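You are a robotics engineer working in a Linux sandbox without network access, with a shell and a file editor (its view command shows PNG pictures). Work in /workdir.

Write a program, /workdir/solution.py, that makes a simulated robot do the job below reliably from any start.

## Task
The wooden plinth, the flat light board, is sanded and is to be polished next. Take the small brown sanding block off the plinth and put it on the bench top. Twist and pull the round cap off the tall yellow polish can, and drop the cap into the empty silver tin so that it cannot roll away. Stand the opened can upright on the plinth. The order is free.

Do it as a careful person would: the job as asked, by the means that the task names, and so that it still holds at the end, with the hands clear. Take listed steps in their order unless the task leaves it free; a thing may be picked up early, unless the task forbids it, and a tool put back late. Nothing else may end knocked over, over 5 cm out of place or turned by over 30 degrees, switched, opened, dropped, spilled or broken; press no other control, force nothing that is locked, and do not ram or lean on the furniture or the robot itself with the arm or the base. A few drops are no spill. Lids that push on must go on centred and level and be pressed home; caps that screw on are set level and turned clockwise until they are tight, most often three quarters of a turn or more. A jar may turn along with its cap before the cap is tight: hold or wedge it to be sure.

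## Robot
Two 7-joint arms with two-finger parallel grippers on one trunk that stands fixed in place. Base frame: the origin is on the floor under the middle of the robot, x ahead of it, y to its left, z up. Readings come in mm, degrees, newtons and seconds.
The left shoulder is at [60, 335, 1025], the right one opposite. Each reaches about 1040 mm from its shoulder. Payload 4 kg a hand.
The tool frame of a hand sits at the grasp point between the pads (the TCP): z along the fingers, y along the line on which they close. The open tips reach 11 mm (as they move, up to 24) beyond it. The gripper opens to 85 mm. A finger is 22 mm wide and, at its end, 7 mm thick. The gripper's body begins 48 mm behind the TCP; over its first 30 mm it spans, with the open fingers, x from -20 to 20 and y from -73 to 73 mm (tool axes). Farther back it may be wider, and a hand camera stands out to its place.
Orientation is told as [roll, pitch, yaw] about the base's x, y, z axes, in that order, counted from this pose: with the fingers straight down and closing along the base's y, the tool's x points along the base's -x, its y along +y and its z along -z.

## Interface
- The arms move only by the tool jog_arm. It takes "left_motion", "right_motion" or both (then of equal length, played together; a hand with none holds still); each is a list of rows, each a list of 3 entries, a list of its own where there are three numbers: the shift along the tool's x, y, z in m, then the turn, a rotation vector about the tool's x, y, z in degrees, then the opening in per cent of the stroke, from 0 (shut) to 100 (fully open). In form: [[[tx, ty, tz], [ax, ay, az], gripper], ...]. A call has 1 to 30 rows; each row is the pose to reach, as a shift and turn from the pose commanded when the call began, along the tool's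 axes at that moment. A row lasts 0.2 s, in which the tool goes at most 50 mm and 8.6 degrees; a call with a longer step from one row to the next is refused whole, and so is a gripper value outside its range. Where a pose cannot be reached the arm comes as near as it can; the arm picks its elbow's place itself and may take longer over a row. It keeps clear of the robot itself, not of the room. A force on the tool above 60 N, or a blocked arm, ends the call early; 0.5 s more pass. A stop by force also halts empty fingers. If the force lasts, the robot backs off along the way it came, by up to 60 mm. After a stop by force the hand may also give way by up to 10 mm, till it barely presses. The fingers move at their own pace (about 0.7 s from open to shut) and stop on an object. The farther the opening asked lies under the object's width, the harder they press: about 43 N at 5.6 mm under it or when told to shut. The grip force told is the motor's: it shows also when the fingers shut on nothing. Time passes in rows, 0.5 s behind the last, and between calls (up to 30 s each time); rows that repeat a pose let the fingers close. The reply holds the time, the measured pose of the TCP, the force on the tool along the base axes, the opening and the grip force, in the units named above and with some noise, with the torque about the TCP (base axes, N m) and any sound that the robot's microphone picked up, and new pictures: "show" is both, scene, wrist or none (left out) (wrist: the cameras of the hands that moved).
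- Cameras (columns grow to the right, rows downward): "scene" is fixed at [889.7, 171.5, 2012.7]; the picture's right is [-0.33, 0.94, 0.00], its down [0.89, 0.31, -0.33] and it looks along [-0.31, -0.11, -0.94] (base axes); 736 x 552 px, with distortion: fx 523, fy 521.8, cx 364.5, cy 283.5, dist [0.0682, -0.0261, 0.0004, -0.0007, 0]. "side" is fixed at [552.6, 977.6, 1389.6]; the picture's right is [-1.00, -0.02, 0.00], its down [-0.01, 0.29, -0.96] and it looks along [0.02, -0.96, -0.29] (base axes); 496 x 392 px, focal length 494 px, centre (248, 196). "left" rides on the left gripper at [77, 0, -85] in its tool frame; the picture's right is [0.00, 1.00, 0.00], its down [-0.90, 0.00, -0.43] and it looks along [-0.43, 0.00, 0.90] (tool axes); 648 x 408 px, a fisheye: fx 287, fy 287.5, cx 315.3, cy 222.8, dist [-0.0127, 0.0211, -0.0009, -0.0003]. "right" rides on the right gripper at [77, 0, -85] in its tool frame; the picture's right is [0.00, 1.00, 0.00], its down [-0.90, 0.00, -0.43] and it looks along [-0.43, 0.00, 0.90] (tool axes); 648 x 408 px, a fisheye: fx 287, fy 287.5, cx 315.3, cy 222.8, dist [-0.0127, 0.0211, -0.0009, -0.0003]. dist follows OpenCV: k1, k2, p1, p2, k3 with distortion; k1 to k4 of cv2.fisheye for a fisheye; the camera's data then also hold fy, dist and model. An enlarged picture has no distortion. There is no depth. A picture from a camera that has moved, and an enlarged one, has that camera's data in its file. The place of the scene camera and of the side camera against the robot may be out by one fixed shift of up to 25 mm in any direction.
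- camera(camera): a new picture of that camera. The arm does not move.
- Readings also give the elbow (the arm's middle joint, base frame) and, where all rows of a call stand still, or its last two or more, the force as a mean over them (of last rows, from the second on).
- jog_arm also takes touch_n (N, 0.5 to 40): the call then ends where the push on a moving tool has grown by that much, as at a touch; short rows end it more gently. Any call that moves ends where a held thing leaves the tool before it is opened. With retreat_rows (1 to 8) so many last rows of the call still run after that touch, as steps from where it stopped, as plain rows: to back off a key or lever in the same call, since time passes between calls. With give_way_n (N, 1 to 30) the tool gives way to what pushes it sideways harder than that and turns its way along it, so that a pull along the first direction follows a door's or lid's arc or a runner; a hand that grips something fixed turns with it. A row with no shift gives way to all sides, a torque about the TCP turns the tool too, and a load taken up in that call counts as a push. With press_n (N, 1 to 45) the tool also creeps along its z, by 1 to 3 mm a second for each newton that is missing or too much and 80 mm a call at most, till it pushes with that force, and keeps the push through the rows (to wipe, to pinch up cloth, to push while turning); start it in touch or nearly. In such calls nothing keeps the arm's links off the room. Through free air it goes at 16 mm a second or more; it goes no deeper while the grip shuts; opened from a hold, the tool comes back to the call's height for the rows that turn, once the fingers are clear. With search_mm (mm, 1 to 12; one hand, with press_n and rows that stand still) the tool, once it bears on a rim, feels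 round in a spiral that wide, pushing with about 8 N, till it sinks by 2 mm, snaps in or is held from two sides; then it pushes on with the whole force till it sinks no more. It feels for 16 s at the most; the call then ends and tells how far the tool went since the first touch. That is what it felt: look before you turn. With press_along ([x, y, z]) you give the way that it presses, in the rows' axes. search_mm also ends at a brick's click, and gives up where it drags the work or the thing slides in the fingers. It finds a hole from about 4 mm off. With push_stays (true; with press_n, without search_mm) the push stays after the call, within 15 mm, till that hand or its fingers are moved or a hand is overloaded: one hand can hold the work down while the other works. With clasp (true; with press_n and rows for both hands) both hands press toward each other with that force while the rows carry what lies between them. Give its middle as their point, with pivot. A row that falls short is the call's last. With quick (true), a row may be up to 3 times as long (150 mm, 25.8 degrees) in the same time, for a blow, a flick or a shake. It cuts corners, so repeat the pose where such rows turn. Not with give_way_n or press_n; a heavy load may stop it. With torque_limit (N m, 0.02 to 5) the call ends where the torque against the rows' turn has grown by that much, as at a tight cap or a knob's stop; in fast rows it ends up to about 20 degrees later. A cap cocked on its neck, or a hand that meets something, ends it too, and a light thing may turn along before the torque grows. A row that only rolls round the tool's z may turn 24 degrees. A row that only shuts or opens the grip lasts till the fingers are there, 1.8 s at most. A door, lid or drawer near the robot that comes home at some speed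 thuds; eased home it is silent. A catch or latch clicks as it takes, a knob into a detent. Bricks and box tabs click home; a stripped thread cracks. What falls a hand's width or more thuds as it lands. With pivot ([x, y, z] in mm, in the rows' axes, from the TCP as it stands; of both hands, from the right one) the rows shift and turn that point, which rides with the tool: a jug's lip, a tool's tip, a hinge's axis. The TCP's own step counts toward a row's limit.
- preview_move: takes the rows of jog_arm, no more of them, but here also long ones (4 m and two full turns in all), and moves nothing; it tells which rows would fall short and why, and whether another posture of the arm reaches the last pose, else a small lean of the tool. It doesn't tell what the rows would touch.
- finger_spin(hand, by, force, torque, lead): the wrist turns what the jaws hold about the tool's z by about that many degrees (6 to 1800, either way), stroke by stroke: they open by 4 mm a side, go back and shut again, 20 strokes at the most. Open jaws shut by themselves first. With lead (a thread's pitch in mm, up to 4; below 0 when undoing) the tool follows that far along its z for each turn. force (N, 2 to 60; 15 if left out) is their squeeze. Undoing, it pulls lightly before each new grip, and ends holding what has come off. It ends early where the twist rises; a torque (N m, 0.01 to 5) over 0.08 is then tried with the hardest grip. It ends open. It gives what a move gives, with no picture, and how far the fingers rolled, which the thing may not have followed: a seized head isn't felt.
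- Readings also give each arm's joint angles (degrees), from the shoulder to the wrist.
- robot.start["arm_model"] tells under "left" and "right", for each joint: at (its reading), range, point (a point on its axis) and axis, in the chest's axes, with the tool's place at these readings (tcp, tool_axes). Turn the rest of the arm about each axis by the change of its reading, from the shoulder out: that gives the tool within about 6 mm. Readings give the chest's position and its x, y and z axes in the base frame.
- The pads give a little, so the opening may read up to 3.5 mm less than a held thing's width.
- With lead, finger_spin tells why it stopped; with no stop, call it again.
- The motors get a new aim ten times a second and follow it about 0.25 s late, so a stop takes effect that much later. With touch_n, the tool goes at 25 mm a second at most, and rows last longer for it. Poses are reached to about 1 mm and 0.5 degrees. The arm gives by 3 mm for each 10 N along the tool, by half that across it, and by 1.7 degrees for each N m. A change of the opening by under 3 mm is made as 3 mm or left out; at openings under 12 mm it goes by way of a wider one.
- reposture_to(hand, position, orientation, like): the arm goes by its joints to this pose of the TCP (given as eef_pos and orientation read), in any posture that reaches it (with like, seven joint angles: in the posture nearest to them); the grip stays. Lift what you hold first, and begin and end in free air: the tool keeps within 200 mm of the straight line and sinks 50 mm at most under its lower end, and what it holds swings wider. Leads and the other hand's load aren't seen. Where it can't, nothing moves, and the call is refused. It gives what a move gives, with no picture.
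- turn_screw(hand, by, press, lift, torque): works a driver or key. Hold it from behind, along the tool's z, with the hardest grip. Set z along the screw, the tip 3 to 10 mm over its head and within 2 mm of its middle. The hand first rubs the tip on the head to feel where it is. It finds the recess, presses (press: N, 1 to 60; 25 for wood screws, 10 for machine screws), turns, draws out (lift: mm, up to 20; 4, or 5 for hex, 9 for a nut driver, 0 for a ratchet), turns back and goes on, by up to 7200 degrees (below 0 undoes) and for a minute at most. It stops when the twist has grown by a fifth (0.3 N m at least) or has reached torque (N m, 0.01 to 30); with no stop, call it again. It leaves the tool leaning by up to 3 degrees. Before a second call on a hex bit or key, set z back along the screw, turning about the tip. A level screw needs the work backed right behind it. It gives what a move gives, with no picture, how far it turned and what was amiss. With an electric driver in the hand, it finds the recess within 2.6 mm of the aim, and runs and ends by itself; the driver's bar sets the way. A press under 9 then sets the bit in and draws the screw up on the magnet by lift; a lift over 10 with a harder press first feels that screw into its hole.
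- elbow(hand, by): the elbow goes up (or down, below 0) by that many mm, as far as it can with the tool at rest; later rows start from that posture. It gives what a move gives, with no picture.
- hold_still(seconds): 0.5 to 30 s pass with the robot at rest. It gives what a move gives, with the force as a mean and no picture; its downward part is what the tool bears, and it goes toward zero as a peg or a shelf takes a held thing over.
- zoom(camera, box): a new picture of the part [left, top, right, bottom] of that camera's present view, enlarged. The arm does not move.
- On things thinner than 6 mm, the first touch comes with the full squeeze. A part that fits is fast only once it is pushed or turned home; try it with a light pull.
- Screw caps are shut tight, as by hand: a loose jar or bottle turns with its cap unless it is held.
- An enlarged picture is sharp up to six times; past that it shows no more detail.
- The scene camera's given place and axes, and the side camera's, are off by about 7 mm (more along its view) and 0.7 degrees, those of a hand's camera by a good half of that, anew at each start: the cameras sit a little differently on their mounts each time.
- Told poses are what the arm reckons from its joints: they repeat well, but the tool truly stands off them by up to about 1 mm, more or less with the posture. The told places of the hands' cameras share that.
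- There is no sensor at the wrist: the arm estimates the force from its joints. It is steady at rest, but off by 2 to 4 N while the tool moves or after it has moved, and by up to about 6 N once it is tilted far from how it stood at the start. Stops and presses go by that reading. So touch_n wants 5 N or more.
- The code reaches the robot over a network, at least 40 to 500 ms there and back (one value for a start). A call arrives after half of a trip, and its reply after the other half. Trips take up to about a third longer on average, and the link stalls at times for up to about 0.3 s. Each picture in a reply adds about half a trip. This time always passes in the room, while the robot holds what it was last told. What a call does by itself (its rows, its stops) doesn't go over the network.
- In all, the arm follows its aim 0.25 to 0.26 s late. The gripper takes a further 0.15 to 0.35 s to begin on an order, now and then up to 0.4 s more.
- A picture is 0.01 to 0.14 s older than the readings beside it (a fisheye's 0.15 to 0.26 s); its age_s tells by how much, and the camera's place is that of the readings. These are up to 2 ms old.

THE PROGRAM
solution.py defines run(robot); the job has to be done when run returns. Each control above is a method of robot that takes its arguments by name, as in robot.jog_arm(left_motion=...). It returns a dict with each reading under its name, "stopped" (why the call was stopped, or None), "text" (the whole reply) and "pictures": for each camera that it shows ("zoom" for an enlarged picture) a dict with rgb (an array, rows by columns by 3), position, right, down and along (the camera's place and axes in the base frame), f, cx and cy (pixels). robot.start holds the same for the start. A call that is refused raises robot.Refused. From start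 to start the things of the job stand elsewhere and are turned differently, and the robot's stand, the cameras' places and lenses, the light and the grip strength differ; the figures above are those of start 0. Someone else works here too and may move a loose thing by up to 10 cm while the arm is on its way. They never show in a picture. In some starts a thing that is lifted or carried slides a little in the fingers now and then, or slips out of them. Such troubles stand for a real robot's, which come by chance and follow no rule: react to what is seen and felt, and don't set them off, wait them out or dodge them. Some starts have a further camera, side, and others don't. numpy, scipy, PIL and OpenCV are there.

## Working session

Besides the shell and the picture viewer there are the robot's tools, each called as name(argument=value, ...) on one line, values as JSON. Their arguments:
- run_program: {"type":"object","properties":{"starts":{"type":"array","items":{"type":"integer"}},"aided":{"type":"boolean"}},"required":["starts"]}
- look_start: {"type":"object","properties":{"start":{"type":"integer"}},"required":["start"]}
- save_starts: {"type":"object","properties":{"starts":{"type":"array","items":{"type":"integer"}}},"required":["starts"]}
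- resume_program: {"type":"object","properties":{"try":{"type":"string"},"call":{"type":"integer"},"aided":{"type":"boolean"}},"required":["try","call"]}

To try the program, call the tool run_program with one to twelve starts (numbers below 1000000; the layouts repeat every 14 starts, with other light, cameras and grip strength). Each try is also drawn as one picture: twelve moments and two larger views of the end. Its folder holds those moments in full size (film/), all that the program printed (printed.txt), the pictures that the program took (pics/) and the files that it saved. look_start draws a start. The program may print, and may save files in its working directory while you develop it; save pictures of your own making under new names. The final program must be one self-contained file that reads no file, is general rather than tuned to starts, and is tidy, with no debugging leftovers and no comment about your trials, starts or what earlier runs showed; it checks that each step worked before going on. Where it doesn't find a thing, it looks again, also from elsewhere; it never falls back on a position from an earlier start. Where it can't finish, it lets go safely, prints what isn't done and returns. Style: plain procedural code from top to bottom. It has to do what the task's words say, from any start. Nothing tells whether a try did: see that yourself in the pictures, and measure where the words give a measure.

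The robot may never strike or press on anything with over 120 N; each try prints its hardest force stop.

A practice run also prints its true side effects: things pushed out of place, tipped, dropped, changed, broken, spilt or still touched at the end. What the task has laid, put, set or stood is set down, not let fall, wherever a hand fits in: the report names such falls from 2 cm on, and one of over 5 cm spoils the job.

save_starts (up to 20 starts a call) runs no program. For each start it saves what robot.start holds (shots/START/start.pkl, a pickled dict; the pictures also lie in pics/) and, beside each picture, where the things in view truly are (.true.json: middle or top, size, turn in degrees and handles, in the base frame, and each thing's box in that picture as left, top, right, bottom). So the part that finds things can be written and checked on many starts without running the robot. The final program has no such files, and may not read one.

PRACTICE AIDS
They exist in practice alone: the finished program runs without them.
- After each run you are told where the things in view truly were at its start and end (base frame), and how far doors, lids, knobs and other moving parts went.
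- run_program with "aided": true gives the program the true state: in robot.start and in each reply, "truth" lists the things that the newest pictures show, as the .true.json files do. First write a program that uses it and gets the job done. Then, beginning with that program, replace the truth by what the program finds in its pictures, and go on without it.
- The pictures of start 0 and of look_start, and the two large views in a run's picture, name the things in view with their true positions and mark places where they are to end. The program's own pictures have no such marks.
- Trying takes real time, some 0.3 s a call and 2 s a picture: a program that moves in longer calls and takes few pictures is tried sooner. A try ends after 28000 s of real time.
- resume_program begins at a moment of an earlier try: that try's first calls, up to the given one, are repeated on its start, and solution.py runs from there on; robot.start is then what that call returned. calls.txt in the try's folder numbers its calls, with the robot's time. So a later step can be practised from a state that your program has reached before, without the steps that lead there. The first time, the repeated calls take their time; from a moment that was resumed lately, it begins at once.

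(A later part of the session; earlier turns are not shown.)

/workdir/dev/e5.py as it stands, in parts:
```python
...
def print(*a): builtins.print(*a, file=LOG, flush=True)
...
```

run_program(starts=[0,1,2,3,4,5,6,7,8,9,10,11], aided=true)

```text
start 0: the program ran to its end; ended at 138 s after 112 calls; force stops 0; side effects: none; picture: runs/006_start0/film.png
truly, at the start (base frame, mm): small sanding block middle [820.0, 110.0, 920.0], turned -180.0 degrees; side bench top top [838.0, -370.0, 880.0], turned -90.0 degrees; furniture polish can middle [568.0, -172.0, 977.0], turned 99.0 degrees; lid middle [568.0, -172.0, 1070.0], turned 99.0 degrees; quench tin middle [850.0, -258.0, 937.0], turned 132.0 degrees; wooden plinth middle [820.0, 110.0, 892.0], turned -180.0 degrees; vice screw bar middle [458.0, 370.0, 926.0], turned to -0.0 degrees (shut 0.0, open 200.0); vice jaw middle [533.0, 370.0, 950.0], slid to -0.0 (shut 0.0, open 80.0)
truly, at the end (base frame, mm): small sanding block middle [851.0, 259.0, 895.0], turned 180.0 degrees; side bench top top [838.0, -370.0, 880.0], turned -90.0 degrees; furniture polish can middle [820.0, 110.0, 1002.0], turned 132.0 degrees; lid middle [842.0, -256.0, 910.0], turned 90.0 degrees; quench tin middle [850.0, -258.0, 937.0], turned 132.0 degrees; wooden plinth middle [820.0, 110.0, 892.0], turned -180.0 degrees; vice jaw middle [533.0, 370.0, 950.0], slid to -0.0 (shut 0.0, open 80.0); vice screw bar middle [458.0, 370.0, 926.0], turned to -0.0 degrees (shut 0.0, open 200.0)
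truly, parts that move: vice screw bar turns from 0 (shut) to 200 (open) degrees: -0 at the start, -0 to -0 on the way, -0 at the end; vice jaw slides from 0 (shut) to 80 (open) mm: -0 at the start, -0 to -0 on the way, -0 at the end

start 1: the program ran to its end; ended at 184 s after 120 calls; force stops 0; side effects: plinth was pushed out of place; picture: runs/006_start1/film.png
truly, at the start (base frame, mm): small sanding block middle [820.0, 231.0, 920.0], turned 180.0 degrees; side bench top top [838.0, -320.0, 880.0], turned -90.0 degrees; furniture polish can middle [845.0, 106.0, 977.0], turned -114.0 degrees; lid middle [845.0, 106.0, 1070.0], turned -114.0 degrees; quench tin middle [669.0, -223.0, 937.0], turned 178.0 degrees; wooden plinth middle [820.0, 231.0, 892.0], turned 180.0 degrees; vice screw bar middle [458.0, 420.0, 926.0], turned to -0.0 degrees (shut 0.0, open 200.0); vice jaw middle [533.0, 420.0, 950.0], slid to -0.0 (shut 0.0, open 80.0)
truly, at the end (base frame, mm): small sanding block middle [861.0, 415.0, 895.0], turned 169.0 degrees; side bench top top [838.0, -320.0, 880.0], turned -90.0 degrees; furniture polish can middle [812.0, 231.0, 977.0], turned -89.0 degrees; lid middle [666.0, -222.0, 910.0], turned -137.0 degrees; quench tin middle [669.0, -223.0, 937.0], turned 178.0 degrees; wooden plinth middle [846.0, 320.0, 892.0], turned 169.0 degrees; vice jaw middle [533.0, 420.0, 950.0], slid to -0.0 (shut 0.0, open 80.0); vice screw bar middle [458.0, 420.0, 926.0], turned to -0.0 degrees (shut 0.0, open 200.0); water jug middle [678.0, -429.0, 985.0], turned -150.0 degrees
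truly, parts that move: vice screw bar turns from 0 (shut) to 200 (open) degrees: -0 at the start, -0 to -0 on the way, -0 at the end; vice jaw slides from 0 (shut) to 80 (open) mm: -0 at the start, -0 to -0 on the way, -0 at the end

start 2: the program ran to its end; ended at 177 s after 120 calls; force stops 0; side effects: plinth was pushed out of place; picture: runs/006_start2/film.png
truly, at the start (base frame, mm): small sanding block middle [820.0, -6.0, 920.0], turned 180.0 degrees; side bench top top [838.0, -320.0, 880.0], turned -90.0 degrees; furniture polish can middle [835.0, -230.0, 977.0], turned -74.0 degrees; lid middle [835.0, -230.0, 1070.0], turned -74.0 degrees; quench tin middle [636.0, -491.0, 937.0], turned 14.0 degrees; wooden plinth middle [820.0, -6.0, 892.0], turned 180.0 degrees; vice screw bar middle [458.0, 420.0, 926.0], turned to -0.0 degrees (shut 0.0, open 200.0)
truly, at the end (base frame, mm): small sanding block middle [861.0, 177.0, 895.0], turned 172.0 degrees; side bench top top [838.0, -320.0, 880.0], turned -90.0 degrees; furniture polish can middle [820.0, -8.0, 977.0], turned -65.0 degrees; lid middle [629.0, -498.0, 910.0], turned -114.0 degrees; quench tin middle [636.0, -491.0, 937.0], turned 14.0 degrees; wooden plinth middle [854.0, 81.0, 892.0], turned 172.0 degrees; vice jaw middle [533.0, 420.0, 950.0], slid to -0.0 (shut 0.0, open 80.0); vice screw bar middle [458.0, 420.0, 926.0], turned to -0.0 degrees (shut 0.0, open 200.0)
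truly, parts that move: vice screw bar turns from 0 (shut) to 200 (open) degrees: -0 at the start, -0 to -0 on the way, -0 at the end; vice jaw slides from 0 (shut) to 80 (open) mm: -0 at the start, -0 to -0 on the way, -0 at the end; left side bench drawer slides from 0 (shut) to 385 (open) mm: 0 at the start, 0 to 0 on the way, 0 at the end; right side bench drawer slides from 0 (shut) to 385 (open) mm: 0 at the start, 0 to 0 on the way, 0 at the end; bench grinder switch turns from -7 (shut) to 7 (open) degrees: -7 at the start, -7 to -7 on the way, -7 at the end; bench grinder wheels turns from 0 (shut) to 180 (open) degrees: 0 at the start, 0 to 0 on the way, 0 at the end

start 3: the program ran to its end; ended at 152 s after 111 calls; force stops 0; side effects: none; picture: runs/006_start3/film.png
truly, at the start (base frame, mm): small sanding block middle [820.0, -52.0, 920.0], turned 180.0 degrees; side bench top top [838.0, -320.0, 880.0], turned -90.0 degrees; furniture polish can middle [613.0, -252.0, 977.0], turned 75.0 degrees; lid middle [613.0, -252.0, 1070.0], turned 75.0 degrees; quench tin middle [711.0, -404.0, 937.0], turned 51.0 degrees; wooden plinth middle [820.0, -52.0, 892.0], turned 180.0 degrees
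truly, at the end (base frame, mm): small sanding block middle [851.0, 99.0, 895.0], turned -180.0 degrees; side bench top top [838.0, -320.0, 880.0], turned -90.0 degrees; furniture polish can middle [820.0, -52.0, 1002.0], turned 96.0 degrees; lid middle [713.0, -401.0, 910.0], turned 82.0 degrees; quench tin middle [710.0, -405.0, 937.0], turned 51.0 degrees; wooden plinth middle [820.0, -52.0, 892.0], turned 180.0 degrees; vice jaw middle [533.0, 420.0, 950.0], slid to -0.0 (shut 0.0, open 80.0); vice screw bar middle [458.0, 420.0, 926.0], turned to -0.0 degrees (shut 0.0, open 200.0)
truly, parts that move: vice jaw slides from 0 (shut) to 80 (open) mm: -0 at the start, -0 to -0 on the way, -0 at the end; vice screw bar turns from 0 (shut) to 200 (open) degrees: -0 at the start, -0 to -0 on the way, -0 at the end; bench grinder switch turns from -7 (shut) to 7 (open) degrees: -7 at the start, -7 to -7 on the way, -7 at the end; bench grinder wheels turns from 0 (shut) to 180 (open) degrees: 0 at the start, 0 to 0 on the way, 0 at the end

start 4: the program ran to its end; ended at 142 s after 118 calls; force stops 0; side effects: none; picture: runs/006_start4/film.png
truly, at the start (base frame, mm): small sanding block middle [770.0, 214.0, 920.0], turned 180.0 degrees; side bench top top [788.0, -320.0, 880.0], turned -90.0 degrees; furniture polish can middle [742.0, 56.0, 977.0], turned 13.0 degrees; lid middle [742.0, 56.0, 1070.0], turned 13.0 degrees; quench tin middle [617.0, -252.0, 937.0], turned 53.0 degrees; wooden plinth middle [770.0, 214.0, 892.0], turned 180.0 degrees; vice screw bar middle [408.0, 420.0, 926.0], turned to -0.0 degrees (shut 0.0, open 200.0); vice jaw middle [483.0, 420.0, 950.0], slid to -0.0 (shut 0.0, open 80.0)
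truly, at the end (base frame, mm): small sanding block middle [800.0, 363.0, 895.0], turned 180.0 degrees; side bench top top [788.0, -320.0, 880.0], turned -90.0 degrees; furniture polish can middle [769.0, 213.0, 1002.0], turned 24.0 degrees; lid middle [604.0, -252.0, 910.0], turned -10.0 degrees; quench tin middle [617.0, -252.0, 937.0], turned 53.0 degrees; wooden plinth middle [770.0, 214.0, 892.0], turned 180.0 degrees; vice jaw middle [483.0, 420.0, 950.0], slid to -0.0 (shut 0.0, open 80.0); vice screw bar middle [408.0, 420.0, 926.0], turned to -0.0 degrees (shut 0.0, open 200.0); water jug middle [628.0, -446.0, 985.0], turned -150.0 degrees
truly, parts that move: vice screw bar turns from 0 (shut) to 200 (open) degrees: -0 at the start, -0 to -0 on the way, -0 at the end; vice jaw slides from 0 (shut) to 80 (open) mm: -0 at the start, -0 to -0 on the way, -0 at the end

start 5: the program ran to its end; ended at 170 s after 114 calls; force stops 1, the hardest at 62 N; side effects: none; picture: runs/006_start5/film.png
truly, at the start (base frame, mm): small sanding block middle [870.0, -34.0, 920.0], turned 180.0 degrees; side bench top top [888.0, -320.0, 880.0], turned -90.0 degrees; furniture polish can middle [609.0, -110.0, 977.0], turned 13.0 degrees; lid middle [609.0, -110.0, 1070.0], turned 13.0 degrees; quench tin middle [669.0, -494.0, 937.0], turned 61.0 degrees; wooden plinth middle [870.0, -34.0, 892.0], turned 180.0 degrees; vice screw bar middle [508.0, 420.0, 926.0], turned to -0.0 degrees (shut 0.0, open 200.0)
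truly, at the end (base frame, mm): small sanding block middle [900.0, 115.0, 895.0], turned 180.0 degrees; side bench top top [888.0, -320.0, 880.0], turned -90.0 degrees; furniture polish can middle [869.0, -35.0, 1002.0], turned 24.0 degrees; lid middle [674.0, -489.0, 910.0], turned 8.0 degrees; quench tin middle [669.0, -494.0, 937.0], turned 61.0 degrees; wooden plinth middle [870.0, -34.0, 892.0], turned 180.0 degrees; vice screw bar middle [508.0, 420.0, 926.0], turned to -0.0 degrees (shut 0.0, open 200.0); vice jaw middle [583.0, 420.0, 950.0], slid to -0.0 (shut 0.0, open 80.0)
truly, parts that move: vice screw bar turns from 0 (shut) to 200 (open) degrees: -0 at the start, -0 to -0 on the way, -0 at the end; vice jaw slides from 0 (shut) to 80 (open) mm: -0 at the start, -0 to -0 on the way, -0 at the end; left side bench drawer slides from 0 (shut) to 385 (open) mm: 0 at the start, 0 to 0 on the way, 0 at the end; bench grinder switch turns from -7 (shut) to 7 (open) degrees: -7 at the start, -7 to -7 on the way, -7 at the end; right side bench drawer slides from 0 (shut) to 385 (open) mm: 0 at the start, 0 to 0 on the way, 0 at the end; bench grinder wheels turns from 0 (shut) to 180 (open) degrees: 0 at the start, 0 to 0 on the way, 0 at the end

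start 6: the program ran to its end; ended at 155 s after 119 calls; force stops 0; side effects: none; picture: runs/006_start6/film.png
truly, at the start (base frame, mm): small sanding block middle [820.0, 105.0, 920.0], turned 180.0 degrees; side bench top top [838.0, -370.0, 880.0], turned -90.0 degrees; furniture polish can middle [659.0, -48.0, 977.0], turned -173.0 degrees; lid middle [659.0, -48.0, 1070.0], turned -173.0 degrees; quench tin middle [771.0, -171.0, 937.0], turned -11.0 degrees; wooden plinth middle [820.0, 105.0, 892.0], turned 180.0 degrees; vice screw bar middle [458.0, 370.0, 926.0], turned to -0.0 degrees (shut 0.0, open 200.0); vice jaw middle [533.0, 370.0, 950.0], slid to -0.0 (shut 0.0, open 80.0)
truly, at the end (base frame, mm): small sanding block middle [852.0, 255.0, 895.0], turned -180.0 degrees; side bench top top [838.0, -370.0, 880.0], turned -90.0 degrees; furniture polish can middle [821.0, 106.0, 1002.0], turned -153.0 degrees; lid middle [798.0, -145.0, 910.0], turned -178.0 degrees; quench tin middle [795.0, -148.0, 937.0], turned -35.0 degrees; wooden plinth middle [820.0, 105.0, 892.0], turned 180.0 degrees; vice jaw middle [533.0, 370.0, 950.0], slid to -0.0 (shut 0.0, open 80.0); vice screw bar middle [458.0, 370.0, 926.0], turned to -0.0 degrees (shut 0.0, open 200.0)
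truly, parts that move: vice screw bar turns from 0 (shut) to 200 (open) degrees: -0 at the start, -0 to -0 on the way, -0 at the end; vice jaw slides from 0 (shut) to 80 (open) mm: -0 at the start, -0 to -0 on the way, -0 at the end; bench grinder switch turns from -7 (shut) to 7 (open) degrees: -7 at the start, -7 to -7 on the way, -7 at the end

start 7: the program ran to its end; ended at 54 s after 41 calls; force stops 0; side effects: none; picture: runs/006_start7/film.png
truly, at the start (base frame, mm): small sanding block middle [820.0, 202.0, 920.0], turned -180.0 degrees; side bench top top [838.0, -370.0, 880.0], turned -90.0 degrees; furniture polish can middle [659.0, -119.0, 977.0], turned 110.0 degrees; lid middle [659.0, -119.0, 1070.0], turned 110.0 degrees; quench tin middle [661.0, -267.0, 937.0], turned 36.0 degrees; wooden plinth middle [820.0, 202.0, 892.0], turned -180.0 degrees; vice screw bar middle [458.0, 370.0, 926.0], turned to -0.0 degrees (shut 0.0, open 200.0); vice jaw middle [533.0, 370.0, 950.0], slid to -0.0 (shut 0.0, open 80.0)
truly, at the end (base frame, mm): small sanding block middle [854.0, 315.0, 895.0], turned 172.0 degrees; side bench top top [838.0, -370.0, 880.0], turned -90.0 degrees; furniture polish can middle [659.0, -119.0, 977.0], turned 110.0 degrees; lid middle [659.0, -119.0, 1070.0], turned 110.0 degrees; quench tin middle [661.0, -267.0, 937.0], turned 36.0 degrees; wooden plinth middle [820.0, 202.0, 892.0], turned 180.0 degrees; vice jaw middle [533.0, 370.0, 950.0], slid to -0.0 (shut 0.0, open 80.0); vice screw bar middle [458.0, 370.0, 926.0], turned to -0.0 degrees (shut 0.0, open 200.0); water jug middle [678.0, -458.0, 985.0], turned -150.0 degrees
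truly, parts that move: vice screw bar turns from 0 (shut) to 200 (open) degrees: -0 at the start, -0 to -0 on the way, -0 at the end; vice jaw slides from 0 (shut) to 80 (open) mm: -0 at the start, -0 to -0 on the way, -0 at the end

start 8: the program ran to its end; ended at 160 s after 112 calls; force stops 0; side effects: none; picture: runs/006_start8/film.png
truly, at the start (base frame, mm): small sanding block middle [878.0, 50.0, 920.0], turned 180.0 degrees; side bench top top [838.0, -370.0, 880.0], turned -90.0 degrees; furniture polish can middle [645.0, -86.0, 977.0], turned -96.0 degrees; lid middle [645.0, -86.0, 1070.0], turned -96.0 degrees; quench tin middle [811.0, -336.0, 937.0], turned 128.0 degrees; wooden plinth middle [878.0, 50.0, 892.0], turned 180.0 degrees; vice screw bar middle [458.0, 370.0, 926.0], turned to -0.0 degrees (shut 0.0, open 200.0); vice jaw middle [533.0, 370.0, 950.0], slid to -0.0 (shut 0.0, open 80.0)
truly, at the end (base frame, mm): small sanding block middle [909.0, 201.0, 895.0], turned -179.0 degrees; furniture polish can middle [879.0, 49.0, 1002.0], turned -80.0 degrees; lid middle [810.0, -336.0, 910.0], turned -103.0 degrees; quench tin middle [811.0, -336.0, 937.0], turned 128.0 degrees; wooden plinth middle [878.0, 50.0, 892.0], turned 180.0 degrees; vice jaw middle [533.0, 370.0, 950.0], slid to -0.0 (shut 0.0, open 80.0); vice screw bar middle [458.0, 370.0, 926.0], turned to -0.0 degrees (shut 0.0, open 200.0)
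truly, parts that move: vice screw bar turns from 0 (shut) to 200 (open) degrees: -0 at the start, -0 to -0 on the way, -0 at the end; vice jaw slides from 0 (shut) to 80 (open) mm: -0 at the start, -0 to -0 on the way, -0 at the end; bench grinder wheels turns from 0 (shut) to 180 (open) degrees: 0 at the start, 0 to 0 on the way, 0 at the end; bench grinder switch turns from -7 (shut) to 7 (open) degrees: -7 at the start, -7 to -7 on the way, -7 at the end

start 9: the program ran to its end; ended at 138 s after 119 calls; force stops 0; side effects: none; picture: runs/006_start9/film.png
truly, at the start (base frame, mm): small sanding block middle [770.0, 48.0, 920.0], turned -180.0 degrees; side bench top top [788.0, -320.0, 880.0], turned -90.0 degrees; furniture polish can middle [692.0, -214.0, 977.0], turned -130.0 degrees; lid middle [692.0, -214.0, 1070.0], turned -130.0 degrees; quench tin middle [722.0, -365.0, 937.0], turned -153.0 degrees; wooden plinth middle [770.0, 48.0, 892.0], turned -180.0 degrees
truly, at the end (base frame, mm): small sanding block middle [801.0, 198.0, 895.0], turned 180.0 degrees; side bench top top [788.0, -320.0, 880.0], turned -90.0 degrees; furniture polish can middle [770.0, 49.0, 1002.0], turned -107.0 degrees; lid middle [719.0, -358.0, 910.0], turned -133.0 degrees; quench tin middle [722.0, -365.0, 937.0], turned -153.0 degrees; wooden plinth middle [770.0, 48.0, 892.0], turned -180.0 degrees; vice jaw middle [483.0, 420.0, 950.0], slid to -0.0 (shut 0.0, open 80.0); vice screw bar middle [408.0, 420.0, 926.0], turned to -0.0 degrees (shut 0.0, open 200.0)
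truly, parts that move: vice jaw slides from 0 (shut) to 80 (open) mm: -0 at the start, -0 to -0 on the way, -0 at the end; vice screw bar turns from 0 (shut) to 200 (open) degrees: -0 at the start, -0 to -0 on the way, -0 at the end; bench grinder switch turns from -7 (shut) to 7 (open) degrees: -7 at the start, -7 to -7 on the way, -7 at the end; bench grinder wheels turns from 0 (shut) to 180 (open) degrees: 0 at the start, 0 to 0 on the way, 0 at the end

start 10: the program ran to its end; ended at 142 s after 119 calls; force stops 0; side effects: none; picture: runs/006_start10/film.png
truly, at the start (base frame, mm): small sanding block middle [820.0, 2.0, 920.0], turned 180.0 degrees; side bench top top [838.0, -370.0, 880.0], turned -90.0 degrees; furniture polish can middle [755.0, -160.0, 977.0], turned -115.0 degrees; lid middle [755.0, -160.0, 1070.0], turned -115.0 degrees; quench tin middle [783.0, -271.0, 937.0], turned -173.0 degrees; wooden plinth middle [820.0, 2.0, 892.0], turned 180.0 degrees; vice jaw middle [533.0, 370.0, 950.0], slid to -0.0 (shut 0.0, open 80.0); vice screw bar middle [458.0, 370.0, 926.0], turned to -0.0 degrees (shut 0.0, open 200.0)
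truly, at the end (base frame, mm): small sanding block middle [850.0, 152.0, 895.0], turned 180.0 degrees; side bench top top [838.0, -370.0, 880.0], turned -90.0 degrees; furniture polish can middle [820.0, 3.0, 1002.0], turned -98.0 degrees; lid middle [777.0, -264.0, 910.0], turned -82.0 degrees; quench tin middle [783.0, -271.0, 937.0], turned -173.0 degrees; wooden plinth middle [820.0, 2.0, 892.0], turned 180.0 degrees; vice jaw middle [533.0, 370.0, 950.0], slid to -0.0 (shut 0.0, open 80.0); vice screw bar middle [458.0, 370.0, 926.0], turned to -0.0 degrees (shut 0.0, open 200.0)
truly, parts that move: vice jaw slides from 0 (shut) to 80 (open) mm: -0 at the start, -0 to -0 on the way, -0 at the end; vice screw bar turns from 0 (shut) to 200 (open) degrees: -0 at the start, -0 to -0 on the way, -0 at the end; bench grinder switch turns from -7 (shut) to 7 (open) degrees: -7 at the start, -7 to -7 on the way, -7 at the end

start 11: the program ran to its end; ended at 172 s after 118 calls; force stops 0; side effects: none; picture: runs/006_start11/film.png
truly, at the start (base frame, mm): small sanding block middle [820.0, 232.0, 920.0], turned 180.0 degrees; side bench top top [838.0, -320.0, 880.0], turned -90.0 degrees; furniture polish can middle [855.0, -40.0, 977.0], turned 120.0 degrees; lid middle [855.0, -40.0, 1070.0], turned 120.0 degrees; quench tin middle [685.0, -173.0, 937.0], turned -34.0 degrees; wooden plinth middle [820.0, 232.0, 892.0], turned 180.0 degrees; vice screw bar middle [458.0, 420.0, 926.0], turned to -0.0 degrees (shut 0.0, open 200.0); vice jaw middle [533.0, 420.0, 950.0], slid to -0.0 (shut 0.0, open 80.0)
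truly, at the end (base frame, mm): small sanding block middle [847.0, 383.0, 895.0], turned -180.0 degrees; side bench top top [838.0, -320.0, 880.0], turned -90.0 degrees; furniture polish can middle [819.0, 231.0, 1002.0], turned 145.0 degrees; lid middle [697.0, -167.0, 910.0], turned 119.0 degrees; quench tin middle [685.0, -173.0, 937.0], turned -34.0 degrees; wooden plinth middle [820.0, 232.0, 892.0], turned 180.0 degrees; vice jaw middle [533.0, 420.0, 950.0], slid to -0.0 (shut 0.0, open 80.0); vice screw bar middle [458.0, 420.0, 926.0], turned to -0.0 degrees (shut 0.0, open 200.0); water jug middle [678.0, -428.0, 985.0], turned -150.0 degrees
truly, parts that move: vice screw bar turns from 0 (shut) to 200 (open) degrees: -0 at the start, -0 to -0 on the way, -0 at the end; vice jaw slides from 0 (shut) to 80 (open) mm: -0 at the start, -0 to -0 on the way, -0 at the end
```

```bash
cd /workdir/runs; for i in 0 1 2 3 4 5 6 7 8 9 10 11; do echo "== $i"; grep -E "MOVED|LOST|NO ROOM|spot|short|blocked|heard: [^p]|over|left the" 006_start$i/log.txt | cut -c1-260; done; for i in 1 2 7; do echo "== $i"; grep -v NEW 006_start$i/log.txt | cut -c1-170 | sed -n 15,30p; done
```

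```text
== 0
== 1
spot (np.float64(620.4232426336073), array([630., -90., 948.]))
== 2
spot (np.float64(570.0219294027204), array([ 630., -330.,  948.]))
141.3 move right [636.5, -491.4, 1012.5] err 0.8 F [-1.7, 0.2, -1.7] w 69.6 q [-39, 22, -31, 103, 35, 21, -30]  ['heard: thud']
== 3
115.2 move right [710.5, -404.1, 1011.8] err 0.5 F [-1.0, 1.4, 1.4] w 70.3 q [-27, 29, -30, 93, 37, 25, -29]  ['heard: thud']
== 4
spot (np.float64(609.2002954693965), array([ 630., -120.,  948.]))
112.0 move right [617.6, -252.8, 1012.1] err 1.0 F [0.0, -0.8, -0.8] w 70.3 q [-25, 20, -41, 109, 46, 20, -40]  ['heard: thud']
== 5
MOVED block at 120 [870. -34. 920.] [864.0, -35.0, 920.0] tcp dist 124.36824353507606
== 6
spot (np.float64(570.0219294027204), array([ 630., -330.,  948.]))
121.1 move right [770.8, -171.1, 1011.8] err 0.3 F [-0.5, 1.7, -2.1] w 70.0 q [-4, 38, -28, 77, 34, 31, -24]  ['heard: thud']
== 7
 39.0 move left [839.6, 302.9, 948.5] err 1.2 F [3.8, -0.7, 1.4] w 22.7 q [0, 45, -6, 70, 14, 25, -13] stopped in row 3 (left hand): the held thing left the tool; the commanded pose is now the measured one ['stopped in row 3 (left hand): the held thing left th
LOST
== 8
124.8 move right [811.8, -336.2, 1011.7] err 0.9 F [-1.5, -2.0, -2.2] w 69.9 q [-17, 42, -33, 71, 39, 35, -25]  ['heard: thud']
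== 9
spot (np.float64(573.6941693969009), array([ 630., -270.,  948.]))
== 10
spot (np.float64(580.5170109479997), array([ 630., -225.,  948.]))
113.7 move right [782.8, -270.7, 1011.0] err 1.1 F [-0.4, -1.4, -1.5] w 70.5 q [-12, 38, -30, 78, 37, 32, -26]  ['heard: thud']
== 11
spot (np.float64(639.5310782127792), array([630., -45., 948.]))
133.6 move right [685.5, -172.9, 1011.8] err 0.5 F [0.7, 1.7, 0.1] w 70.0 q [-10, 29, -35, 95, 43, 25, -35]  ['heard: thud']
== 1
 35.9 move left [819.7, 230.8, 928.5] err 0.6 F [1.6, 0.0, -0.4] w 85.1 q [12, 45, 3, 75, 12, 21, -20]  
 38.0 move left [820.6, 230.9, 930.0] err 1.2 F [1.5, 0.0, 0.8] w 61.9 q [11, 45, 3, 74, 12, 22, -20]  
 40.9 move left [819.4, 231.3, 948.6] err 0.8 F [1.1, -0.3, -1.2] w 61.9 q [12, 44, 3, 74, 12, 24, -20]  
      CH [('block', [819.0, 232.0, 939.0], -179.0, 0)]
 42.5 move left [830.2, 281.3, 948.7] err 0.6 F [0.9, 0.1, -2.1] w 61.9 q [3, 44, -2, 73, 11, 23, -13]  
      CH [('block', [830.0, 282.0, 939.0], -180.0, 1)]
 44.2 move left [839.5, 330.8, 949.2] err 0.5 F [0.4, -2.1, -2.2] w 61.9 q [-4, 45, -6, 70, 10, 25, -7]  
      CH [('block', [839.0, 331.0, 939.0], -180.0, 0)]
 46.0 move left [849.7, 381.6, 949.1] err 0.7 F [1.4, 0.7, -2.1] w 61.9 q [-10, 47, -10, 67, 9, 27, -1]  
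      CH [('block', [849.0, 382.0, 939.0], -180.0, 0)]
 51.1 move left [850.3, 381.3, 905.0] err 10.0 F [1.1, -0.2, -0.6] w 61.9 q [-9, 50, -9, 70, 9, 21, -2] stopped in row 14 (left hand): the force on the tool changed by as
 52.5 move left [849.3, 381.2, 904.7] err 1.0 F [1.7, 0.7, -1.1] w 84.8 q [-9, 50, -9, 70, 9, 21, -2]  
 54.0 move left [786.1, 381.3, 981.6] err 0.5 F [2.3, -0.5, -1.4] w 84.8 q [-12, 37, -11, 80, 8, 23, -1]  
      CH [('block', [849.0, 381.0, 895.0], -180.0, 0)]
 57.0 move left [690.1, 379.3, 1096.9] err 0.9 F [2.3, -0.2, -1.0] w 84.8 q [-18, 19, -15, 88, 4, 34, 2]  
 58.5 move left [690.5, 379.9, 1199.9] err 0.7 F [1.4, -0.2, -1.8] w 84.8 q [-17, 18, -15, 71, 3, 52, 3]  
== 2
 34.0 move left [820.4, -5.2, 928.9] err 0.9 F [0.0, 0.8, -0.1] w 85.2 q [28, 56, -8, 56, 49, 37, -63]  
 36.3 move left [819.6, -6.3, 929.0] err 0.5 F [0.6, 1.5, -1.1] w 62.1 q [29, 56, -8, 56, 49, 38, -63]  
 38.5 move left [820.1, -6.0, 948.1] err 0.9 F [-0.5, 0.2, -1.5] w 62.1 q [28, 54, -9, 55, 48, 39, -60]  
      CH [('block', [820.0, -7.0, 939.0], 179.0, 0)]
 40.2 move left [830.0, 43.0, 949.0] err 1.2 F [-1.0, 0.3, -1.2] w 62.1 q [23, 52, -10, 61, 49, 34, -59]  
      CH [('block', [830.0, 42.0, 940.0], 179.0, 1)]
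 41.8 move left [839.9, 94.8, 948.7] err 0.8 F [0.2, -0.6, -1.6] w 62.1 q [18, 50, -10, 64, 49, 31, -57]  
      CH [('block', [840.0, 94.0, 940.0], 180.0, 0)]
 43.5 move left [850.3, 143.4, 948.8] err 0.7 F [0.5, -0.2, -1.4] w 62.1 q [13, 50, -11, 66, 48, 28, -52]  
      CH [('block', [850.0, 143.0, 940.0], 180.0, 0)]
 48.7 move left [851.1, 142.9, 903.7] err 8.8 F [-1.3, 0.1, -1.8] w 62.1 q [14, 53, -8, 68, 52, 23, -59] stopped in row 14 (left hand): the force on the tool changed by a
 50.1 move left [850.1, 144.1, 904.0] err 1.6 F [-0.9, 0.5, -2.5] w 85.2 q [14, 52, -8, 69, 52, 23, -60]  
 51.7 move left [780.1, 142.3, 974.7] err 0.5 F [0.1, -0.2, -1.0] w 84.9 q [16, 39, -7, 81, 51, 24, -61]  
      CH [('block', [850.0, 144.0, 895.0], 180.0, 0)]
 55.3 move left [674.7, 141.8, 1079.2] err 1.2 F [-0.8, 1.2, 0.3] w 84.9 q [17, 21, -12, 92, 45, 33, -57]  
 56.9 move left [675.1, 141.9, 1199.4] err 0.7 F [-0.4, -0.4, -1.2] w 84.9 q [12, 19, -20, 74, 34, 52, -41]  
== 7
 31.8 move left [819.5, 202.5, 928.5] err 0.9 F [1.9, -0.7, 0.9] w 85.1 q [14, 46, 3, 74, 16, 22, -25]  
 33.2 move left [820.0, 201.6, 928.8] err 0.4 F [1.7, 0.0, 1.9] w 62.1 q [14, 46, 3, 73, 16, 23, -26]  
 35.3 move left [820.0, 201.5, 948.5] err 0.7 F [2.6, -1.2, 0.6] w 62.1 q [14, 44, 2, 72, 16, 25, -25]  
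      CH [('block', [820.0, 202.0, 940.0], -180.0, 0)]
 37.4 move left [830.8, 251.2, 948.9] err 1.0 F [3.3, -0.2, 1.3] w 62.1 q [6, 44, -2, 72, 15, 24, -19]  
      CH [('block', [831.0, 252.0, 940.0], 180.0, 1)]
 39.0 move left [839.6, 302.9, 948.5] err 1.2 F [3.8, -0.7, 1.4] w 22.7 q [0, 45, -6, 70, 14, 25, -13] stopped in row 3 (left hand): the held thing left the tool; the com
      CH [('block', [854.0, 315.0, 895.0], 172.0, 0)]
LOST
 44.1 move left [800.1, 303.6, 994.1] err 1.4 F [2.8, -0.2, 1.6] w 76.2 q [-1, 38, -6, 77, 14, 26, -13]  
 47.0 move left [800.8, 303.9, 1200.5] err 0.9 F [2.8, -1.1, 1.9] w 85.1 q [-1, 34, -9, 44, 10, 62, -6]  
 50.2 move left [399.4, 399.5, 1298.8] err 1.4 F [2.7, -0.3, 2.6] w 85.1 q [-29, -14, 2, 82, -22, 84, 37]  
 51.6 move right [365.6, -407.0, 1349.7] err 0.9 F [-1.9, -0.9, 0.2] w 85.1 q [-4, -15, 20, 71, -14, 93, 30]  
 52.8 move right [365.9, -406.8, 1349.2] err 0.6 F [-2.4, -0.8, 0.0] w 85.1 q [-4, -15, 20, 71, -14, 93, 30]  
 53.8 move right [399.7, -399.4, 1300.0] err 0.7 F [-3.1, -0.8, 1.7] w 85.1 q [-4, -15, 17, 82, -13, 82, 30]  
```

```bash
cd /workdir/runs; f(){ grep -v NEW 006_start$1/log.txt | sed -e 's/q \[[^]]*\]//' | cut -c1-${4:-190} | sed -n $2,$3p; }; echo == 5; f 5 5 18 300; echo == 1; grep -v NEW 006_start1/log.txt | sed -e 's/q \[[^]]*\]//' | cut -c1-190 | tail -22;  echo == 2; grep -v NEW 006_start2/log.txt | sed -e 's/q \[[^]]*\]//' | cut -c1-190 | tail -22; echo == 6; grep -B2 "'tin'" 006_start6/log.txt | grep -v NEW | cut -c1-200
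```

```text
== 5
block left 30
 20.3 move left [743.0, -31.2, 1134.8] err 4.1 F [-0.1, -2.4, 2.1] w 85.2   
 22.9 move left [699.8, -34.5, 1059.1] err 30.3 F [5.7, 0.4, 32.9] w 85.2   
      CH [('can', [604.0, -110.0, 979.0], 13.0, 3), ('cap', [600.0, -109.0, 1071.0], 13.0, 3)]
 24.5 move left [735.9, -39.1, 1058.5] err 54.9 F [0.9, 0.0, 1.1] w 85.2  stopped in row 2 (left hand): the force on the tool passed its limit at 62 N (the readings are from after the stop); the commanded pose is now the measured one ['stops so far: 1, the hardest at 62 N', 'stopped in row 2 (left h
 26.1 move left [768.1, -33.6, 991.3] err 3.1 F [-0.1, -1.0, 2.8] w 85.2   ['stops so far: 1, the hardest at 62 N']
      CH [('block', [864.0, -35.0, 920.0], 180.0, 0), ('can', [609.0, -110.0, 977.0], 11.0, 0), ('cap', [609.0, -110.0, 1070.0], 11.0, 0)]
MOVED block at 120 [870. -34. 920.] [864.0, -35.0, 920.0] tcp dist 124.36824353507606
 28.0 move left [773.3, -33.7, 981.7] err 2.7 F [1.1, -0.9, 1.8] w 85.2   ['stops so far: 1, the hardest at 62 N']
      CH [('block', [812.0, -42.0, 920.0], -180.0, 0)]
 29.8 move left [708.1, -42.2, 990.4] err 1.4 F [1.5, -0.5, 3.6] w 85.2   ['stops so far: 1, the hardest at 62 N']
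      CH [('can', [599.0, -112.0, 980.0], 11.0, 6), ('cap', [590.0, -114.0, 1072.0], 11.0, 6)]
 31.0 move left [726.1, -42.2, 979.5] err 0.9 F [-0.2, -1.5, 2.2] w 85.2   ['stops so far: 1, the hardest at 62 N']
      CH [('can', [609.0, -111.0, 978.0], 11.0, 1), ('cap', [610.0, -113.0, 1070.0], 11.0, 1)]
== 1
      CH [('cap', [666.0, -222.0, 910.0], -137.0, 0)]
148.7 move right [667.8, -223.1, 1199.8] err 0.9 F [0.5, -1.9, -1.0] w 84.8   
151.6 move right [401.1, -401.6, 1298.0] err 2.8 F [1.8, 0.1, -1.0] w 84.8   
154.9 move left [629.9, -89.6, 1034.2] err 1.2 F [2.3, 1.2, -5.4] w 56.9   
      CH [('can', [633.0, -91.0, 1029.0], -126.0, 0)]
plinth plan 34.220746474355735
158.1 move left [678.2, -9.1, 1023.8] err 0.9 F [0.6, -0.1, -5.1] w 56.9   
      CH [('can', [681.0, -11.0, 1019.0], -117.0, 0)]
160.9 move left [724.7, 70.5, 1014.6] err 1.1 F [1.3, 0.0, -4.0] w 56.9   
      CH [('can', [728.0, 70.0, 1009.0], -109.0, 0)]
163.0 move left [772.8, 150.2, 1003.1] err 0.8 F [-0.6, -2.0, -4.3] w 56.9   
      CH [('can', [776.0, 150.0, 998.0], -100.0, 1), ('plinth', [823.0, 241.0, 892.0], 178.0, 0)]
165.0 move left [819.8, 232.7, 993.1] err 1.7 F [0.9, -0.8, -4.9] w 57.2   
      CH [('block', [861.0, 415.0, 895.0], 169.0, 0), ('can', [822.0, 233.0, 987.0], -89.0, 6), ('plinth', [846.0, 320.0, 892.0], 169.0, 0)]
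      CH [('can', [822.0, 231.0, 987.0], -89.0, 5)]
168.3 move left [819.1, 231.3, 985.1] err 22.2 F [0.1, -0.7, -2.7] w 56.9  stopped in row 6 (left hand): the force on the tool changed by as much as was asked; the commanded pose now lies on
      CH [('can', [822.0, 231.0, 980.0], -89.0, 6)]
170.9 move left [819.1, 231.3, 985.3] err 0.2 F [1.4, 0.3, -1.6] w 84.8   
173.9 move left [719.3, 237.0, 984.1] err 1.4 F [0.9, -0.9, -1.8] w 84.8   
      CH [('can', [812.0, 231.0, 977.0], -89.0, 0)]
177.3 move left [719.6, 237.5, 1201.5] err 1.6 F [1.6, -0.3, -1.6] w 84.8   
183.2 move left [398.4, 399.5, 1296.6] err 3.8 F [2.8, -1.0, -0.8] w 84.8   
== 2
      CH [('cap', [636.0, -490.0, 1008.0], -85.0, 0)]
141.3 move right [636.5, -491.4, 1012.5] err 0.8 F [-1.7, 0.2, -1.7] w 69.6   ['heard: thud']
142.8 move right [634.9, -491.3, 1091.8] err 1.2 F [-2.4, -1.2, -0.1] w 69.6   
      CH [('cap', [629.0, -498.0, 910.0], -114.0, 0)]
145.5 move right [635.0, -490.8, 1200.4] err 0.6 F [-1.4, -0.9, -1.5] w 85.2   
148.6 move right [399.7, -401.2, 1299.4] err 1.4 F [-1.1, -0.5, -0.7] w 85.2   
151.1 move left [630.2, -329.3, 1002.4] err 0.6 F [-0.1, 1.3, -1.9] w 56.4   
plinth plan 65.46841432338181
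154.2 move left [678.0, -249.7, 1002.0] err 2.3 F [-1.0, -2.4, 2.3] w 56.4   
      CH [('can', [677.0, -249.0, 978.0], -83.0, 0)]
156.1 move left [725.1, -167.1, 1002.1] err 4.4 F [-2.5, -0.1, 7.2] w 56.4   
      CH [('can', [724.0, -167.0, 978.0], -77.0, 0)]
158.1 move left [770.9, -92.1, 1002.4] err 9.0 F [-4.0, -3.7, 9.3] w 56.4   
      CH [('can', [770.0, -92.0, 978.0], -71.0, 0), ('plinth', [822.0, 0.0, 892.0], 179.0, 0)]
160.1 move left [820.7, -6.8, 1001.7] err 8.8 F [-4.2, -3.5, 14.9] w 56.7   
      CH [('block', [861.0, 177.0, 895.0], 172.0, 0), ('can', [820.0, -7.0, 978.0], -65.0, 1), ('plinth', [854.0, 81.0, 892.0], 172.0, 0)]
162.9 move left [820.7, -8.2, 1001.0] err 38.0 F [-2.4, 0.8, 1.7] w 56.4  stopped in row 4 (left hand): the force on the tool changed by as much as was asked; the commanded pose now lies on 
      CH [('can', [820.0, -8.0, 978.0], -65.0, 0)]
165.5 move left [820.7, -8.1, 1000.6] err 0.4 F [-0.9, -0.4, -0.3] w 85.2   
168.0 move left [729.6, 32.7, 1000.8] err 0.3 F [-0.3, 0.5, -0.9] w 85.2   
171.0 move left [730.1, 33.5, 1200.0] err 0.9 F [-0.7, 1.2, -2.2] w 85.2   
176.2 move left [399.1, 398.9, 1299.7] err 1.5 F [-0.1, 1.5, -1.0] w 85.2   
== 6
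      CH [('can', [677.0, -221.0, 1023.0], -177.0, 0)]
134.7 move left [724.6, -112.2, 992.8] err 0.6 F [0.7, -0.1, -2.6] w 56.0 q [48, 47, 23, 96, 8, -37, -22]  
      CH [('can', [725.0, -112.0, 1022.0], -169.0, 1), ('cap', [798.0, -145.0, 910.0], -178.0, 0), ('tin', [795.0, -148.0, 937.0], -35.0, 0)]
```

```bash
cd /workdir && cat > dev/slides.py <<'EOF'
import re,sys,glob,numpy as np
for d in sys.argv[1:]:
    tcp={}; w={}; out=[]; last={}
    for l in open(d+'/log.txt'):
        m=re.match(r'\s*([\d.]+) \w* +(left|right) (\[.*?\]).* w ([\d.]+)',l)
        if m: tcp[m[2]]=np.array(eval(m[3])); w[m[2]]=float(m[4]); t=m[1]
        if l.strip().startswith('CH'):
            for n,c,yaw,tilt in eval(l.strip()[3:]):
                for h in tcp:
                    if n=={'left':n if n in('block','can') else '','right':'cap'}[h] and w[h]<66 and np.linalg.norm((tcp[h]-c)[:2])<30:
                        dz=c[2]-tcp[h][2]
                        if n not in last or abs(dz-last[n][0])>2.5 or abs(tilt-last[n][1])>1: out.append(f'{t}s {n} dz={dz:.0f} tilt={tilt} w={w[h]} z={c[2]:.0f}'); last[n]=(dz,tilt)
    print(d,' | '.join(out))
EOF
python3 dev/slides.py runs/006_start{0..11}; grep -v NEW runs/006_start2/log.txt | sed -e 's/q \[[^]]*\]//' | cut -c1-150 | sed -n 44,60p
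```

```text
runs/006_start0 36.6s block dz=-8 tilt=1 w=62.1 z=941 | 93.6s cap dz=-4 tilt=0 w=56.0 z=1129 | 116.5s can dz=31 tilt=1 w=56.3 z=1022
runs/006_start1 40.9s block dz=-10 tilt=0 w=61.9 z=939 | 84.8s can dz=29 tilt=0 w=56.3 z=1017 | 91.2s can dz=-14 tilt=0 w=57.2 z=977 | 111.3s can dz=-9 tilt=2 w=56.3 z=981 | 111.3s cap dz=-2 tilt=2 w=56.0 z=1073 | 123.0s can dz=-5 tilt=0 w=56.9 z=988 | 123.0s cap dz=-2 tilt=0 w=56.0 z=1129 | 165.0s can dz=-6 tilt=6 w=57.2 z=987
runs/006_start2 38.5s block dz=-9 tilt=0 w=62.1 z=939 | 85.1s can dz=30 tilt=0 w=56.4 z=1018 | 95.5s can dz=20 tilt=0 w=56.4 z=978 | 122.7s cap dz=-3 tilt=0 w=56.7 z=1129 | 154.2s can dz=-24 tilt=0 w=56.4 z=978
runs/006_start3 34.7s block dz=-7 tilt=1 w=62.2 z=941 | 98.2s cap dz=-4 tilt=1 w=57.0 z=1129 | 124.1s can dz=30 tilt=1 w=56.2 z=1022
runs/006_start4 30.9s block dz=-27 tilt=1 w=61.9 z=921 | 66.6s can dz=30 tilt=0 w=56.4 z=1018 | 97.2s cap dz=-2 tilt=6 w=50.4 z=1132 | 122.4s can dz=25 tilt=0 w=55.9 z=1019
runs/006_start5 42.3s block dz=-12 tilt=1 w=62.0 z=936 | 110.1s cap dz=-2 tilt=0 w=56.4 z=1130 | 141.2s can dz=30 tilt=0 w=56.4 z=1022
runs/006_start6 33.5s block dz=-8 tilt=0 w=61.9 z=941 | 71.5s can dz=28 tilt=1 w=56.3 z=1014 | 104.7s cap dz=-3 tilt=0 w=56.0 z=1129 | 116.8s cap dz=-3 tilt=2 w=56.0 z=1049
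runs/006_start7 35.3s block dz=-8 tilt=0 w=62.1 z=940 | 39.0s block dz=-54 tilt=0 w=22.7 z=895
runs/006_start8 37.7s block dz=-9 tilt=1 w=62.2 z=939 | 105.4s can dz=31 tilt=1 w=55.9 z=978 | 105.4s cap dz=-2 tilt=0 w=55.9 z=1130
runs/006_start9 32.0s block dz=-7 tilt=0 w=61.9 z=942 | 63.8s can dz=29 tilt=0 w=56.5 z=978 | 95.7s cap dz=-4 tilt=1 w=56.1 z=1130
runs/006_start10 34.4s block dz=-8 tilt=0 w=61.9 z=941 | 71.7s can dz=31 tilt=0 w=56.4 z=1018 | 101.5s cap dz=-3 tilt=0 w=56.7 z=1128
runs/006_start11 38.4s block dz=-9 tilt=0 w=61.9 z=940 | 40.1s block dz=-13 tilt=5 w=61.9 z=936 | 82.0s can dz=30 tilt=0 w=56.8 z=1018 | 115.4s cap dz=-3 tilt=1 w=56.1 z=1130
      CH [('can', [834.0, -231.0, 1018.0], -74.0, 0), ('cap', [833.0, -231.0, 1110.0], -74.0, 0)]
 87.9 move left [766.4, -263.1, 989.0] err 0.9 F [-1.2, -0.9, -2.9] w 56.4   
      CH [('can', [766.0, -263.0, 1019.0], -79.0, 0), ('cap', [766.0, -264.0, 1111.0], -79.0, 0)]
 89.9 move left [698.3, -297.9, 988.2] err 1.0 F [-0.8, 0.3, -3.7] w 56.4   
      CH [('can', [698.0, -298.0, 1018.0], -83.0, 0), ('cap', [697.0, -298.0, 1110.0], -83.0, 0)]
 92.4 move left [630.1, -329.4, 986.9] err 1.3 F [-1.4, -0.8, -3.9] w 56.4   
      CH [('can', [630.0, -329.0, 1017.0], -88.0, 0), ('cap', [629.0, -329.0, 1109.0], -88.0, 0)]
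 95.5 move left [630.1, -329.2, 958.0] err 20.0 F [-0.3, 1.0, -0.1] w 56.4  stopped in row 10 (left hand): the force on the tool changed by as much as
      CH [('can', [630.0, -330.0, 978.0], -89.0, 0), ('cap', [630.0, -330.0, 1070.0], -89.0, 0)]
 98.9 move right [551.0, -301.7, 1212.0] err 0.6 F [-2.4, -0.7, -0.5] w 85.2   
101.5 move right [587.2, -315.1, 1124.7] err 1.0 F [-1.9, -1.2, 0.0] w 85.2   
104.5 move right [630.2, -329.5, 1071.5] err 0.7 F [-2.0, -0.2, -0.8] w 85.2   
106.1 move right [630.3, -329.9, 1073.4] err 1.4 F [-2.4, 0.1, -0.5] w 56.7   
111.5 move right [629.3, -329.9, 1073.1] err 1.3 F [0.2, 1.0, 2.8] w 56.7   
113.3 pull right [629.8, -330.3, 1073.1] err None F [-0.6, -0.4, -5.0] w 56.7   
113.3      left [630.0, -329.8, 958.0] err None F [-2.2, -1.3, 1.1] w 56.4   
115.0 pull right [630.4, -330.5, 1076.2] err None F [-0.7, 0.1, -11.1] w 56.7   
```

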